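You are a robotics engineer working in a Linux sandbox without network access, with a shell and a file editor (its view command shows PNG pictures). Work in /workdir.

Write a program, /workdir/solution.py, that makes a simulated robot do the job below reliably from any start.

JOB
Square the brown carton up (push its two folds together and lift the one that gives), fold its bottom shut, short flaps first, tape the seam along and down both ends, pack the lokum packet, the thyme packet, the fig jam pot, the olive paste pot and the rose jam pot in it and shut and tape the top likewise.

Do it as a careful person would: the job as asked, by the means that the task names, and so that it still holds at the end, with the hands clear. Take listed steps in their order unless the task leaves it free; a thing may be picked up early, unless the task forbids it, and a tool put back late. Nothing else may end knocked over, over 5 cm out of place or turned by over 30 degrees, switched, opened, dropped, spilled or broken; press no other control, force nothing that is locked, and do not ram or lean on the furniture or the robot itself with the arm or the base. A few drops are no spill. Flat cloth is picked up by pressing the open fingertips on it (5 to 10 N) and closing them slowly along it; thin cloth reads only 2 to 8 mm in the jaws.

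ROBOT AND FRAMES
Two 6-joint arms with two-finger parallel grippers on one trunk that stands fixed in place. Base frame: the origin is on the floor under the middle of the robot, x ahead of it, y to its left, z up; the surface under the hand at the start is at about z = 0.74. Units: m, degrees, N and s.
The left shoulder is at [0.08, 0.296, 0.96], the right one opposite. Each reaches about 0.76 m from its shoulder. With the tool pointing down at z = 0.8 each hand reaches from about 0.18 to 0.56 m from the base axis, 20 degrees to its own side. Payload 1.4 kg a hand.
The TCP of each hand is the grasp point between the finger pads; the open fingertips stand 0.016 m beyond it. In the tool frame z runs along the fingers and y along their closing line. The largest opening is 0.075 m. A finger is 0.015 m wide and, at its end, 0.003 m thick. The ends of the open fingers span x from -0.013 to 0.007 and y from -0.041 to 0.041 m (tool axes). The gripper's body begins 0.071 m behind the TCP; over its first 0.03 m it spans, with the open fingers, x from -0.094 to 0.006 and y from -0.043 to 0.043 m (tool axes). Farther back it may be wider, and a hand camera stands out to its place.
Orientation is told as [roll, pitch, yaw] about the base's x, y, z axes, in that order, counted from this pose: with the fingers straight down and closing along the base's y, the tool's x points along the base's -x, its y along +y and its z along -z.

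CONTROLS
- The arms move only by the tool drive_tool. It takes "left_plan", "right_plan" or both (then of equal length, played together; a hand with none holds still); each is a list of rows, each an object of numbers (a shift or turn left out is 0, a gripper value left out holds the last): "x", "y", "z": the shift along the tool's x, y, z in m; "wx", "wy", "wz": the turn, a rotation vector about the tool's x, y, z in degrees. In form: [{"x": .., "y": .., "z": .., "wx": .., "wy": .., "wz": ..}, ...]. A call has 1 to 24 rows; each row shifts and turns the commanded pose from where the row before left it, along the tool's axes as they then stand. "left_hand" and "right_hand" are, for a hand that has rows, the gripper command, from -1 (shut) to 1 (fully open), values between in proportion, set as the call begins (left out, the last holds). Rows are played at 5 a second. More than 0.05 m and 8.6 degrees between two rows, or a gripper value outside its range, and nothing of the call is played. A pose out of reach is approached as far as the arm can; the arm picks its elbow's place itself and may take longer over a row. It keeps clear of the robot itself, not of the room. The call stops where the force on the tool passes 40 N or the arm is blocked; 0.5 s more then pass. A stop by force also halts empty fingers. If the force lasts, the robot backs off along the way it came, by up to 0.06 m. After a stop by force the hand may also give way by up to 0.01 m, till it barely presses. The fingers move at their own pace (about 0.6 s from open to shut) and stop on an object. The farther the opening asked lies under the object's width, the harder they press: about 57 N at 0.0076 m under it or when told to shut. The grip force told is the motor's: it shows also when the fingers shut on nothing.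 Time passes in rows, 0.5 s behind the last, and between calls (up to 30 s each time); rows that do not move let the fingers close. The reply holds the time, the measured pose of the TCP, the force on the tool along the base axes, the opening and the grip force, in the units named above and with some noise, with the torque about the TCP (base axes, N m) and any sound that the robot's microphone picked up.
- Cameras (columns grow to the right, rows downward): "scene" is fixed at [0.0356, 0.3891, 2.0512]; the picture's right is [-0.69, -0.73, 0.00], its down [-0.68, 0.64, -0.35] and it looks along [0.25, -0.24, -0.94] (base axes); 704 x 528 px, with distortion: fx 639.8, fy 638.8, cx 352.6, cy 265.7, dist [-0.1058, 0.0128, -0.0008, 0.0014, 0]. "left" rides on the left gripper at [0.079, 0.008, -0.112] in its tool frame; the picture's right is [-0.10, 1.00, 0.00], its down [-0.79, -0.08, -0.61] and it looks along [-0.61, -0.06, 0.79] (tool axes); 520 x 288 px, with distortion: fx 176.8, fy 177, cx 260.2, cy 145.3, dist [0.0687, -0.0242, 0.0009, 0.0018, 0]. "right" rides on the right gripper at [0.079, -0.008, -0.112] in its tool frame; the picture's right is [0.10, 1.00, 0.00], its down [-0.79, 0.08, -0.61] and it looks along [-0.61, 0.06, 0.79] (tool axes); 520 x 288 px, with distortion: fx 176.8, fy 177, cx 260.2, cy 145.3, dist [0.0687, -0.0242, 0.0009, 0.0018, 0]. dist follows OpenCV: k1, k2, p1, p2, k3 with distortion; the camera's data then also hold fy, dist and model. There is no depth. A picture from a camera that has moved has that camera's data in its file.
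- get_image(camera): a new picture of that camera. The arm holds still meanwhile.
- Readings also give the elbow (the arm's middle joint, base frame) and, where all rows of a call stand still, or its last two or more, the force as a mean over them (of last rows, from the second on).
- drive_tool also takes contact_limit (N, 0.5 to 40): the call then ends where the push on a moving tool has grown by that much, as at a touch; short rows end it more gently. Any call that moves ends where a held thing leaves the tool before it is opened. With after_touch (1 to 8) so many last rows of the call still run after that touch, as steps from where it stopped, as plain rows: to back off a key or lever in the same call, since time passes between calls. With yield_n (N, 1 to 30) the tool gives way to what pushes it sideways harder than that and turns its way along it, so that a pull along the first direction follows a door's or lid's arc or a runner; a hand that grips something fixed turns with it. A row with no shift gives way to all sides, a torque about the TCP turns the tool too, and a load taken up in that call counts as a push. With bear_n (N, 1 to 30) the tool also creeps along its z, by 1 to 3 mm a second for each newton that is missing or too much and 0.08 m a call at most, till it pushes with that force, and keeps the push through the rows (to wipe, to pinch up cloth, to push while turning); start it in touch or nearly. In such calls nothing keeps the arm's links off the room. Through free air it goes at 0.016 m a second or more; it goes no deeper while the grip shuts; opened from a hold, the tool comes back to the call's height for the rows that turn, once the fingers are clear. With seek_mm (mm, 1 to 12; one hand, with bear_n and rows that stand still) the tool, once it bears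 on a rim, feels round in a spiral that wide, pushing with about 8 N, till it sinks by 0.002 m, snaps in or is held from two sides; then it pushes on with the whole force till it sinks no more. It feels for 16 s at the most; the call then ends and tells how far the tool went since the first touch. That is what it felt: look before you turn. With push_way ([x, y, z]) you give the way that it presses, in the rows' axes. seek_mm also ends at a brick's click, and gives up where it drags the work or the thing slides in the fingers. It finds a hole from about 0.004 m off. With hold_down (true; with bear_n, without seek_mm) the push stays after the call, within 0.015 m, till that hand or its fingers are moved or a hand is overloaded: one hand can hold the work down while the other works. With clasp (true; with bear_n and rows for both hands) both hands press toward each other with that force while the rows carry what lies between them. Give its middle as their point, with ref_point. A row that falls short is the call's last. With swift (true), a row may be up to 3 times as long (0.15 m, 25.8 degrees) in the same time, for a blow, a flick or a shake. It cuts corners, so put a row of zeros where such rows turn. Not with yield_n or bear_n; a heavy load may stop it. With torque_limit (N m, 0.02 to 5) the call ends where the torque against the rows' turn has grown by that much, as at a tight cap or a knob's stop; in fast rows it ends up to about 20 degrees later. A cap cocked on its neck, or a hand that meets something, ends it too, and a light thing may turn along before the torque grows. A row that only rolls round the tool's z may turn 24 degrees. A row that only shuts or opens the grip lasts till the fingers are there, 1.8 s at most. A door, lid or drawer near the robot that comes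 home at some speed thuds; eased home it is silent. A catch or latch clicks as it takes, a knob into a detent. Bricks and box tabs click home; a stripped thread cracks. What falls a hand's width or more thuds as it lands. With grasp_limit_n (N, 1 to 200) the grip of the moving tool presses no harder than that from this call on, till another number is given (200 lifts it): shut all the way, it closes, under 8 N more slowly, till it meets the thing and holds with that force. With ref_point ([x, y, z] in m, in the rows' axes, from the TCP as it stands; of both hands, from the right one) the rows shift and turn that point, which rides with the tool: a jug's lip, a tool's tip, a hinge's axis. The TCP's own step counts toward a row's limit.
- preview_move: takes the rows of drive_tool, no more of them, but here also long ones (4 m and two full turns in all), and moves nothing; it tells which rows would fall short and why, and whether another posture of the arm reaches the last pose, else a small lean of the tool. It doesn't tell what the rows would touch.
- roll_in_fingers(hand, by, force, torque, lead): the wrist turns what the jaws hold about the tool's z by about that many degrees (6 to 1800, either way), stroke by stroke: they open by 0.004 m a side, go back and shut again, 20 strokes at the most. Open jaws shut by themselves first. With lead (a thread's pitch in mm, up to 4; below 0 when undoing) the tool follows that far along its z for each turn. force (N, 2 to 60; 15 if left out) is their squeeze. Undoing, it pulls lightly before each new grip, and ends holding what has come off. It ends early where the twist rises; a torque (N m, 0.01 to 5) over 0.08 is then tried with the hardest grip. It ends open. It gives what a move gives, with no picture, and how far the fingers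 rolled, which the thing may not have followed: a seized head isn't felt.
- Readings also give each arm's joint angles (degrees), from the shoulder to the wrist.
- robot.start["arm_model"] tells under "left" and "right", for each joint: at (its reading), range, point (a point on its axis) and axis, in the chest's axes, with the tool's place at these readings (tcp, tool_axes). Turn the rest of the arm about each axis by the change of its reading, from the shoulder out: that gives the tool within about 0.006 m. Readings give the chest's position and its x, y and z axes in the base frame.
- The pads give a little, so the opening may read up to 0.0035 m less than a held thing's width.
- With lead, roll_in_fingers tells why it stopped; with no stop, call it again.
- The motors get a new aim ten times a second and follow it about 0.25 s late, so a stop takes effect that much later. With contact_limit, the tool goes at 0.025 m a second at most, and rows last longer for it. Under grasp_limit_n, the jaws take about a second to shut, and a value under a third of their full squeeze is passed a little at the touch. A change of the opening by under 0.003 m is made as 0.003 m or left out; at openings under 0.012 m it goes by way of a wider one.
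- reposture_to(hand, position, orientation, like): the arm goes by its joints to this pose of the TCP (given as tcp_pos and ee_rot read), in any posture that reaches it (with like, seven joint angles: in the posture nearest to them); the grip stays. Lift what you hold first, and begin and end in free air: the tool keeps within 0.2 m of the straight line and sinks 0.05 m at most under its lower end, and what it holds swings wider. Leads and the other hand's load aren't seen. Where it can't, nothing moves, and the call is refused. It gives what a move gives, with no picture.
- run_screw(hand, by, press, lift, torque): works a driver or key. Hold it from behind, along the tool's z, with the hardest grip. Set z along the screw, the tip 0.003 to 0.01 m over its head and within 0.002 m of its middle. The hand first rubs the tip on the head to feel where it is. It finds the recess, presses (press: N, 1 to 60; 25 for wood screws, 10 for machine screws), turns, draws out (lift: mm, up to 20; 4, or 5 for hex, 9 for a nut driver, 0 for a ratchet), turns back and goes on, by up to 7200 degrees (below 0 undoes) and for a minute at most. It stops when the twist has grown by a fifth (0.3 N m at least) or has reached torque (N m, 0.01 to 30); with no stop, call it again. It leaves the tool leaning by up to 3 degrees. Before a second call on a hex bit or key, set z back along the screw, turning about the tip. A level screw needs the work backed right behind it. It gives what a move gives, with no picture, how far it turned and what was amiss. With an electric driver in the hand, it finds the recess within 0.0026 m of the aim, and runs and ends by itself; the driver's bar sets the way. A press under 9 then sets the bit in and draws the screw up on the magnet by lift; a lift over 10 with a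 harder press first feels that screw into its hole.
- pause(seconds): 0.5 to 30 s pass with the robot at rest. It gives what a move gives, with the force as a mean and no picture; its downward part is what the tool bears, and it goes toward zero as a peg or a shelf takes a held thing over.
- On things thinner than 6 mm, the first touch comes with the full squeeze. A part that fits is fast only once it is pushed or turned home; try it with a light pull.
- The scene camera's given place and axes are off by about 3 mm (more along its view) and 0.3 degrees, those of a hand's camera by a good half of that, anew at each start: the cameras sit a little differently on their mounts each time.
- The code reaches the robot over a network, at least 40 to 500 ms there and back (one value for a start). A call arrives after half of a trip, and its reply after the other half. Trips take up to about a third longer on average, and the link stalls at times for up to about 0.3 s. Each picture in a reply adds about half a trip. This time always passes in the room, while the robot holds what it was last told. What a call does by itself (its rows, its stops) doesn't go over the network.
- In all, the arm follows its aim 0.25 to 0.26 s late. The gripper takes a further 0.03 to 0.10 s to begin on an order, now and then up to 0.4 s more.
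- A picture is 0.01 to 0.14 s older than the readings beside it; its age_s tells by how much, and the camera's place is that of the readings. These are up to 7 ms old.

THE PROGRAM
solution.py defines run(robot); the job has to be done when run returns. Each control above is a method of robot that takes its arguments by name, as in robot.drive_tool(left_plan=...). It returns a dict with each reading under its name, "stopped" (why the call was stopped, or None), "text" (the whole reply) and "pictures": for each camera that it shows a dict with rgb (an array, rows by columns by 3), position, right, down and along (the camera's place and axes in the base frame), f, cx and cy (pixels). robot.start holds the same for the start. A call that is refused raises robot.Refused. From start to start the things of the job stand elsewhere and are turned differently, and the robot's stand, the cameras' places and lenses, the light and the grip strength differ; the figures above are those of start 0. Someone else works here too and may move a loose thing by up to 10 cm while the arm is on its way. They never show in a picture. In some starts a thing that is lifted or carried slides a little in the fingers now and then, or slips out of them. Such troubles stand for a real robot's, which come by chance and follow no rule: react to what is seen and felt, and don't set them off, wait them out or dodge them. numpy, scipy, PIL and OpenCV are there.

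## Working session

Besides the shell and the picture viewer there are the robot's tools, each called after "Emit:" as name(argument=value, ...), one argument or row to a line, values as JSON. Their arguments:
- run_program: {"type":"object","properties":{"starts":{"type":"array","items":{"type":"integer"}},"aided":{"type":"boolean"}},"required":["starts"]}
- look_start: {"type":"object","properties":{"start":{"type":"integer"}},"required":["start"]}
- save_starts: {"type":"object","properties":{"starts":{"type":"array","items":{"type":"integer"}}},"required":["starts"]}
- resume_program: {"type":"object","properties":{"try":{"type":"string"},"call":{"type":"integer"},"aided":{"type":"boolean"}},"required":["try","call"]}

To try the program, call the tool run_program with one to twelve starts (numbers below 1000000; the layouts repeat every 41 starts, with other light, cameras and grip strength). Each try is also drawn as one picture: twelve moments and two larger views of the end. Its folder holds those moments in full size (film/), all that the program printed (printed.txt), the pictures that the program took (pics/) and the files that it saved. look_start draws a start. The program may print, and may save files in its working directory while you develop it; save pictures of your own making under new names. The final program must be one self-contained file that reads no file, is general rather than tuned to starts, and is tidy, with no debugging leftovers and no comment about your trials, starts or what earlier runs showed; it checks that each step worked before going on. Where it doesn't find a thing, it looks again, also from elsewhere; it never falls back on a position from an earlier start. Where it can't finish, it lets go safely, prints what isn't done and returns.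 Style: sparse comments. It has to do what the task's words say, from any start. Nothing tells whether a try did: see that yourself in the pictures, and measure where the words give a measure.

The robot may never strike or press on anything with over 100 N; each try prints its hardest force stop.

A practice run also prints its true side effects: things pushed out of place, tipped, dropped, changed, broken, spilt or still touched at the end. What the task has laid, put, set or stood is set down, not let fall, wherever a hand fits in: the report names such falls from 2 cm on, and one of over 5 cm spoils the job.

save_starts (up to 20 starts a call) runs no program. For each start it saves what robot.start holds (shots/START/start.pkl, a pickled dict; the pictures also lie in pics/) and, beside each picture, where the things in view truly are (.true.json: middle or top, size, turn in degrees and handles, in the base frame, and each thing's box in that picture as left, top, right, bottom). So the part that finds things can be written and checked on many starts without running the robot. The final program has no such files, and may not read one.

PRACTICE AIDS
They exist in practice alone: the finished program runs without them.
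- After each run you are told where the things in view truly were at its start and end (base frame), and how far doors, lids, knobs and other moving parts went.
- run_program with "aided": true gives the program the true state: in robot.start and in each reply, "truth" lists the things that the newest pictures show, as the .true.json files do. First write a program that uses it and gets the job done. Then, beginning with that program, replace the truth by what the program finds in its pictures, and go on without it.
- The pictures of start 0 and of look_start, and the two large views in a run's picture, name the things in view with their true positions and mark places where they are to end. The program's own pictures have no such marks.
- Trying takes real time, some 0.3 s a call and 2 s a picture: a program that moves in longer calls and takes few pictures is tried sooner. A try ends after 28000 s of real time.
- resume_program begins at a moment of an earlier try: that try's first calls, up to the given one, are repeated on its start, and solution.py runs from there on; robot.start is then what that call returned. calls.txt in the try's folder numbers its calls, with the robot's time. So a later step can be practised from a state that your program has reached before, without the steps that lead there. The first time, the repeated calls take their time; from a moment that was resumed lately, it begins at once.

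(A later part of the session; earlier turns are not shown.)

View /workdir/v/a.png

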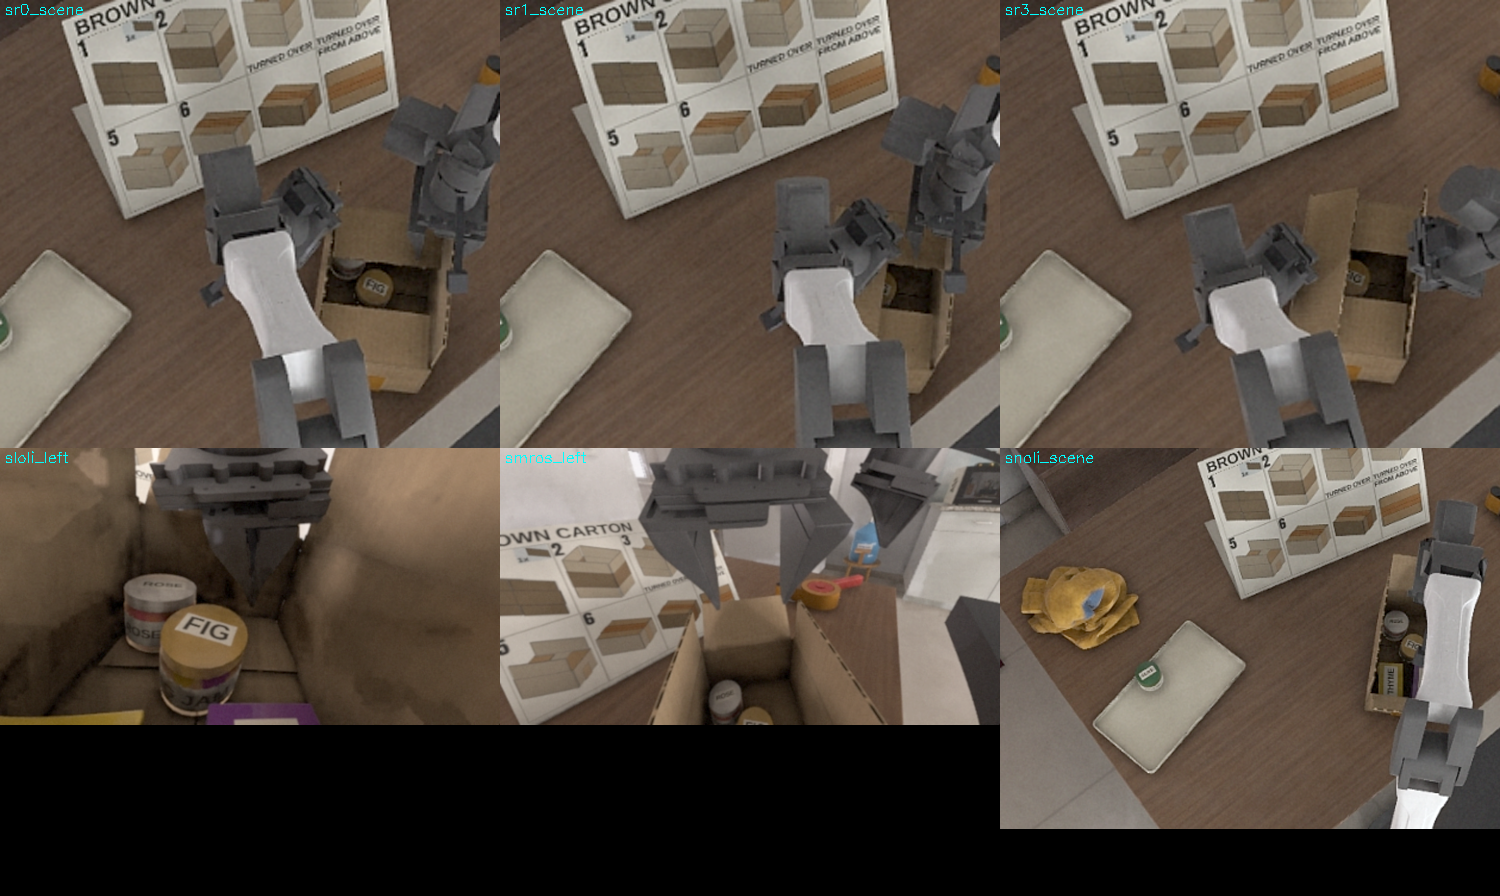

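```bash
cd /workdir && wc -l *.py
```

```text
  140 base.py
   31 carton.py
  321 core.py
   32 dev.py
   36 dry.py
   63 fitflat.py
  481 job.py
   26 kin.py
  121 lab.py
   91 plan.py
   20 pv.py
   11 solution.py
   27 t.py
   25 truecam.py
 1425 total
```

```bash
cd /workdir && cat core.py carton.py plan.py
```

```text
import numpy as np
import cv2
from scipy import ndimage as ndi
from scipy.optimize import least_squares
from scipy.spatial.transform import Rotation

X, Y, Z = np.eye(3)
TABLE = 0.74
SIDE = {'left': 1, 'right': -1}


class Trouble(Exception):
    pass


def V(*a):
    return np.array(a, float)


def unit(v):
    return np.asarray(v, float) / np.linalg.norm(v)


def sind(a):
    return np.sin(np.radians(a))


def cosd(a):
    return np.cos(np.radians(a))


def wrap(a, period=360):
    return (a + period / 2) % period - period / 2


def heading(v):
    return np.degrees(np.arctan2(v[1], v[0]))


def turn(v):
    return cv2.Rodrigues(np.radians(np.asarray(v, float)))[0]


def turn_of(R):
    return Rotation.from_matrix(R).as_rotvec(degrees=True)


def rx(a):
    c, s = cosd(a), sind(a)
    return np.array([[1, 0, 0], [0, c, -s], [0, s, c]])


def ry(a):
    c, s = cosd(a), sind(a)
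    return np.array([[c, 0, s], [0, 1, 0], [-s, 0, c]])


def rz(a):
    c, s = cosd(a), sind(a)
    return np.array([[c, -s, 0], [s, c, 0], [0, 0, 1]])


def axes(z, x=None, y=None):
    z = unit(z)
    if y is None:
        y = np.cross(z, x)
    y = unit(y - z * np.dot(y, z))
    return np.column_stack([np.cross(y, z), y, z])


class Pose:
    def __init__(self, p=(0, 0, 0), R=np.eye(3)):
        self.p, self.R = np.array(p, float), np.array(R, float)

    def __matmul__(self, other):
        if isinstance(other, Pose):
            return Pose(self.p + self.R @ other.p, self.R @ other.R)
        return np.asarray(other, float) @ self.R.T + self.p

    def __add__(self, shift):
        return Pose(self.p + shift, self.R)

    def __sub__(self, shift):
        return Pose(self.p - shift, self.R)

    def inv(self):
        return Pose(-self.R.T @ self.p, self.R.T)

    def toward(self, other, t):
        return Pose(self.p + t * (other.p - self.p), self.R @ turn(t * turn_of(self.R.T @ other.R)))

    def gap(self, other):
        return np.linalg.norm(self.p - other.p), np.linalg.norm(turn_of(self.R.T @ other.R))


# ---------------------------------------------------------------- arms

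DOWN = np.diag([-1.0, 1.0, -1.0])
TIP = V(-0.003, 0, 0.016)
WRIST_TO_TCP = V(0.044, 0, 0.1664)
UPPER, FORE = 0.264, V(0.245, 0, 0.06)
LOW, HIGH = V(-148, -88, 2, -88, 2, -118), V(173, 118, 175, 88, 178, 118)
STIFFNESS = V(80, 80, 80, 10, 10, 10)
FRICTION = V(0.25, 0.6, 0.45, 0.42, 0.5, 0.42)


def tip_at(p, R, tip=TIP):
    return Pose(p - R @ tip, R)


def chain(hand, q):
    """The tool's pose, and each joint's point and axis."""
    s = SIDE[hand]
    A = rz(-s * q[0])
    base = V(0.06, 0.3 * s, 0.96)
    shoulder = base + 0.02 * A[:, 0]
    elbow = shoulder + A @ ry(q[1]) @ V(0, 0, UPPER)
    knuckle = elbow + A @ ry(q[1] + q[2] - 90) @ FORE
    B = A @ ry(q[1] + q[2] + q[3] - 180)
    wrist = knuckle - 0.074 * B[:, 2]
    R = B @ rx(s * (q[4] - 90)) @ rz(s * q[5]) @ DOWN
    points = np.array([base, shoulder, elbow, knuckle, wrist, wrist])
    spins = np.array([-s * Z, A[:, 1], A[:, 1], A[:, 1], s * B[:, 0], -s * R[:, 2]])
    return Pose(wrist + R @ WRIST_TO_TCP, R), points, spins


def forward(hand, q):
    return chain(hand, q)[0]


def solve(hand, pose):
    """The joint angles for a pose, and the degrees left to the nearest limit."""
    s = SIDE[hand]
    w = pose.p - pose.R @ WRIST_TO_TCP - V(0.06, 0.3 * s, 0.96)
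    swing = heading(w)
    M = rz(-swing) @ pose.R @ DOWN
    pitch = np.degrees(np.arctan2(M[0, 2], M[2, 2]))
    lean = -np.degrees(np.arcsin(np.clip(M[1, 2], -1, 1)))
    roll = np.degrees(np.arctan2(M[1, 0], M[1, 1]))
    r = np.hypot(w[0], w[1]) - 0.02 + 0.074 * sind(pitch)
    h = w[2] + 0.074 * cosd(pitch)
    d, fore = np.hypot(r, h), np.linalg.norm(FORE)

    def corner(a, b, c):
        return np.degrees(np.arccos(np.clip((a * a + b * b - c * c) / (2 * a * b), -1, 1)))

    elbow = 180 - corner(UPPER, fore, d) + heading(FORE[[0, 2]])
    shoulder = np.degrees(np.arctan2(r, h)) - corner(UPPER, d, fore)
    q = V(-s * swing, shoulder, elbow, wrap(pitch + 180 - shoulder - elbow), 90 + s * lean, s * roll)
    return q, min((q - LOW).min(), (HIGH - q).min(), (0.509 - d) * 500)


def torques(hand, q, force, at=TIP):
    pose, points, spins = chain(hand, q)
    return np.cross(spins, pose @ at - points) @ force


class Aim:
    """A true pose of the tool, with the force that its point `at` is to exert."""

    def __init__(self, pose, force=(0, 0, 0), at=TIP):
        self.pose, self.force, self.at = pose, np.array(force, float), at


class Arm:
    def __init__(self, hand):
        self.hand = hand
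        self.offset = np.zeros(6)
        self.drag = np.zeros(6)
        self.trim = np.zeros(6)
        self.load = None

    def read(self, reply):
        said = Pose(reply[self.hand + '_tcp_pos'],
                    Rotation.from_euler('xyz', reply[self.hand + '_ee_rot'], degrees=True).as_matrix() @ DOWN)
        self.said = said
        self.q = np.delete(np.array(reply[self.hand + '_joint angles'], float), 2)
        self.width = reply[self.hand + '_gripper_width']
        self.felt = np.array(reply[self.hand + '_ft_force'])

    @property
    def pose(self):
        return forward(self.hand, self.q + self.offset)

    @property
    def tip(self):
        return self.pose @ TIP

    def restart(self):
        self.sent = self.said
        self.aim = Aim(self.pose)
        self.wanted = self.q.copy()
        self.drag = np.zeros(6)
        self.trim = np.zeros(6)

    def bend(self, q, aim):
        torque = torques(self.hand, q, aim.force, aim.at)
        if self.load:
            torque = torque + torques(self.hand, q, self.load[0] * Z, self.load[1])
        return np.degrees(torque / STIFFNESS)

    def command(self, aim, wanted, drag):
        """The motors' pose for an aim: offsets, friction and give are allowed for."""
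        true, _ = solve(self.hand, aim.pose)
        q = true - self.offset
        drag = np.clip(drag + 2 * (q - wanted), -FRICTION, FRICTION)
        motors = np.clip(q + drag + self.trim + self.bend(true, aim), LOW + 0.5, HIGH - 0.5)
        motors[2] = max(motors[2], 31)
        return forward(self.hand, motors), q, drag

    def room(self, pose):
        q, room = solve(self.hand, pose)
        q = q - self.offset
        return min(room + 3, (q - LOW).min(), (HIGH - q).min(), (q[2] - 31) / 2)


def row(a, b):
    step = a.inv() @ b
    return dict(zip(('x', 'y', 'z', 'wx', 'wy', 'wz'), map(float, np.r_[step.p, turn_of(step.R)])))


class Rig:
    def __init__(self, robot):
        self.robot = robot
        self.arms = {hand: Arm(hand) for hand in SIDE}
        self.left, self.right = self.arms['left'], self.arms['right']
        self.take(robot.start)
        for arm in self.arms.values():
            arm.restart()

    def take(self, reply):
        self.reply = reply
        for arm in self.arms.values():
            arm.read(reply)

    def between(self, hand, a, b, t, joints):
        if joints:
            qa, qb = solve(hand, a.pose)[0], solve(hand, b.pose)[0]
            pose = forward(hand, qa + t * (qb - qa))
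        else:
            pose = a.pose.toward(b.pose, t)
        return Aim(pose, a.force + t * (b.force - a.force), b.at if b.force.any() else a.at)

    def move(self, left=None, right=None, speed=0.15, spin=35, joints=False, wait=0, grip=None, **options):
        """Takes the hands through their aims, both in step. False if the robot stopped short."""
        ways = {hand: [a if isinstance(a, Aim) else Aim(a) for a in (way if isinstance(way, list) else [way])]
                for hand, way in (('left', left), ('right', right)) if way is not None}
        state = {hand: (self.arms[hand].aim, self.arms[hand].sent, self.arms[hand].wanted, self.arms[hand].drag)
                 for hand in ways}
        steps = []
        for k in range(len(next(iter(ways.values())))):
            count = 1
            for hand, way in ways.items():
                shift, angle = state[hand][0].pose.gap(way[k].pose)
                push = np.linalg.norm(state[hand][0].force - way[k].force)
                count = max(count, int(np.ceil(max(5 * shift / speed, 5 * angle / spin, push / 3) - 1e-6)))
            for _ in range(12):
                now, part = state, []
                for i in range(1, count + 1):
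                    new = {}
                    for hand, way in ways.items():
                        aim = self.between(hand, state[hand][0], way[k], i / count, joints)
                        new[hand] = (aim,) + self.arms[hand].command(aim, *now[hand][2:])
                    part.append(({hand: row(now[hand][1], new[hand][1]) for hand in ways}, new))
                    worst = max(max(now[hand][1].gap(new[hand][1]) / V(0.048, 8.4)) for hand in ways)
                    now = new
                    if worst > 1:
                        break
                else:
                    break
                count = int(count * 1.3) + 1
            else:
                raise Trouble('the arm has no way there')
            steps += part
            state = now
        steps += [({hand: {'x': 0.0} for hand in ways}, state)] * wait
        size = int(np.ceil(len(steps) / np.ceil(len(steps) / 24)))
        for first in range(0, len(steps), size):
            part = steps[first:first + size]
            call = {hand + '_plan': [rows[hand] for rows, _ in part] for hand in ways}
            call.update({hand + '_hand': float(value) for hand, value in (grip or {}).items()})
            self.take(self.robot.drive_tool(**call, **options))
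            if self.reply['stopped']:
                for hand in ways:
                    self.arms[hand].restart()
                return False
            if 'out of reach' in self.reply['text']:
                for hand in ways:
                    self.anchor(hand)
                return False
            for hand in ways:
                arm = self.arms[hand]
                arm.aim, arm.sent, arm.wanted, arm.drag = part[-1][1][hand]
        return True

    def anchor(self, hand):
        """Makes the motors' aim known again."""
        arm = self.arms[hand]
        pose = arm.said
        rot = Rotation.from_matrix(pose.R @ DOWN).as_euler('xyz', degrees=True)
        self.take(self.robot.reposture_to(hand=hand, position=pose.p.tolist(), orientation=rot.tolist(),
                                          like=np.insert(arm.q, 2, 0).tolist()))
        arm.restart()
        arm.sent = pose

    def jaws(self, hand, width, force=None):
        options = {} if force is None else {'grasp_limit_n': force}
        self.move(**{hand: self.arms[hand].aim}, wait=3 if force is None else 6,
                  grip={hand: np.clip(width / 0.0375 - 1, -1, 1)}, **options)
        return self.arms[hand].width

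    def settle(self, *hands):
        """In free air: takes out what is left of the joints' error."""
        for hand in hands:
            arm = self.arms[hand]
            error = arm.wanted - arm.q
            far = np.abs(error) > 0.15
            same = np.sign(error) == np.sign(arm.drag)
            arm.trim = np.clip(arm.trim + np.where(far & same, error, 0.5 * error * far), -1.5, 1.5)
            arm.drag = np.where(far, np.sign(error) * FRICTION, arm.drag)
        self.move(**{hand: self.arms[hand].aim for hand in hands}, wait=1)
from core import *

# ---------------------------------------------------------------- the carton

LONG, WIDE, HIGH_WALL, CARD, FLAP, SLOT = 0.2, 0.14, 0.102, 0.0035, 0.071, 0.003
WALLS = ('front', 'right', 'back', 'left')
ENDS = {'bottom': -1, 'top': 1}


class Carton:
    """Its axes: x along the front wall, y from bottom to top, z from the front wall to the back wall."""

    def __init__(self, pose, angle=2.0, flaps=None):
        self.pose, self.angle = pose, angle
        self.flaps = dict(flaps or {(wall, end): 0.0 for wall in WALLS for end in ENDS})

    def plates(self):
        """Each wall and flap as a pose (z inward) and half sizes."""
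        slant = V(cosd(self.angle), 0, sind(self.angle))
        corner = -(LONG * X + WIDE * slant) / 2
        out = {}
        for wall, way, length in zip(WALLS, (X, slant, -X, -slant), (LONG, WIDE, LONG, WIDE)):
            R = np.column_stack([way, Y, np.cross(way, Y)])
            middle = Pose(corner + way * length / 2 - R[:, 2] * CARD / 2, R)
            half = HIGH_WALL / 2 - (0.004 if length == WIDE else 0)
            out[wall] = (self.pose @ middle, V(length / 2, half, CARD / 2))
            for end, s in ENDS.items():
                hinge = middle @ Pose((0, s * half, 0), rx(s * self.flaps[wall, end]))
                out[wall, end] = (self.pose @ hinge @ Pose((0, s * FLAP / 2, 0)), V(length / 2 - SLOT, FLAP / 2, CARD / 2))
            corner = corner + way * length
        return out
from carton import *

# ---------------------------------------------------------------- keeping clear

TRUNK = [(Pose((0.04, 0, 0.875)), V(0.12, 0.42, 0.018)), (Pose((-0.04, 0, 1.2)), V(0.04, 0.04, 0.35))]
TOP = (Pose((0.7, 0, TABLE - 0.5)), V(0.56, 1, 0.5))
FINGER = np.array([[-0.003, 0.002, 0.009, 0.008], [-0.008, 0.004, -0.008, 0.014], [-0.014, 0.007, -0.028, 0.02],
                   [-0.008, 0.014, -0.058, 0.018], [-0.04, 0.013, -0.052, 0.02], [-0.072, 0.013, -0.064, 0.02]])
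PALM = np.array([[-0.015, 0.025, -0.085, 0.022], [-0.015, -0.025, -0.085, 0.022], [-0.072, 0.025, -0.085, 0.022],
                 [-0.072, -0.025, -0.085, 0.022], [-0.044, 0, -0.115, 0.036], [-0.044, 0, -0.1664, 0.04],
                 [0.085, 0, -0.118, 0.022], [0.035, 0, -0.115, 0.018]])


def hand_balls(width):
    finger = FINGER + V(0, width / 2, 0, 0)
    return np.vstack([finger, finger * V(1, -1, 1, 1), PALM])


def arm_balls(hand, q, balls):
    pose, points, _ = chain(hand, q)
    links = np.vstack([np.linspace(points[1], points[2], 4)[1:], np.linspace(points[2], points[3], 6)[1:],
                       points[3:5].mean(0)])
    return np.vstack([np.column_stack([pose @ balls[:, :3], balls[:, 3]]),
                      np.column_stack([links, np.full(len(links), 0.043)])])


def box_balls(pose, half, size=0.035):
    counts = np.ceil(half / size).astype(int)
    grid = np.meshgrid(*[((np.arange(n) + 0.5) / n * 2 - 1) * h for n, h in zip(counts, half)])
    centres = pose @ np.column_stack([part.ravel() for part in grid])
    return np.column_stack([centres, np.full(len(centres), 0.85 * np.linalg.norm(half / counts))])


class Space:
    def __init__(self, boxes, balls=None):
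        self.p = np.array([pose.p for pose, _ in boxes])
        self.R = np.array([pose.R for pose, _ in boxes])
        self.half = np.array([half for _, half in boxes])
        self.balls = balls

    def clearance(self, balls):
        """For each ball, its distance to the nearest thing."""
        over = np.abs(np.einsum('nbi,bij->nbj', balls[:, None, :3] - self.p, self.R)) - self.half
        gap = (np.linalg.norm(np.maximum(over, 0), axis=2) + np.minimum(over.max(2), 0)).min(1)
        if self.balls is not None:
            apart = np.linalg.norm(balls[:, None, :3] - self.balls[:, :3], axis=2) - self.balls[:, 3]
            gap = np.minimum(gap, apart.min(1))
        return gap - balls[:, 3]


def find_way(arm, start, goal, space, balls, margin=0.02):
    """Joint angles to pass through between two postures."""
    weight = V(1, 1, 0.8, 0.5, 0.5, 0.3)
    ends = [space.clearance(arm_balls(arm.hand, q, balls)) for q in (start, goal)]

    def span(a, b):
        return np.linalg.norm((a - b) * weight)

    def clear(q):
        need = margin
        for end, gap in zip((start, goal), ends):
            need = np.minimum(need, gap - 0.003 + 0.001 * span(q, end))
        return (space.clearance(arm_balls(arm.hand, q, balls)) >= need).all()

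    def free(a, b):
        steps = np.linspace(a, b, int(span(a, b) / 2.5) + 2)
        return all(clear(q) for q in np.vstack([steps[2::4], steps[::4], steps[1::2]]))

    if free(start, goal):
        return [goal]
    rng = np.random.default_rng(0)
    low, high = LOW + 6 + V(0, 0, 34, 0, 0, 0), HIGH - 6
    trees = [[[start]], [[goal]]]
    for attempt in range(1500):
        mine, other = trees[attempt % 2], trees[1 - attempt % 2]
        aim = np.clip(start + rng.random() * (goal - start) + rng.normal(0, 10 + attempt / 30, 6) / weight, low, high)
        base = min(mine, key=lambda way: span(way[-1], aim))
        q = base[-1] + (aim - base[-1]) * min(1, 25 / span(base[-1], aim))
        if not clear(q) or not free(base[-1], q):
            continue
        mine.append(base + [q])
        meet = min(other, key=lambda way: span(way[-1], q))
        if free(q, meet[-1]):
            way = mine[-1] + meet[::-1]
            way = way[::-1] if attempt % 2 else way
            short = []
            while len(way) > 1:
                way = way[next(k for k in range(len(way) - 1, 0, -1) if k == 1 or free(way[0], way[k])):]
                short.append(way[0])
            return short
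    raise Trouble(f'the {arm.hand} arm finds no free way')
```

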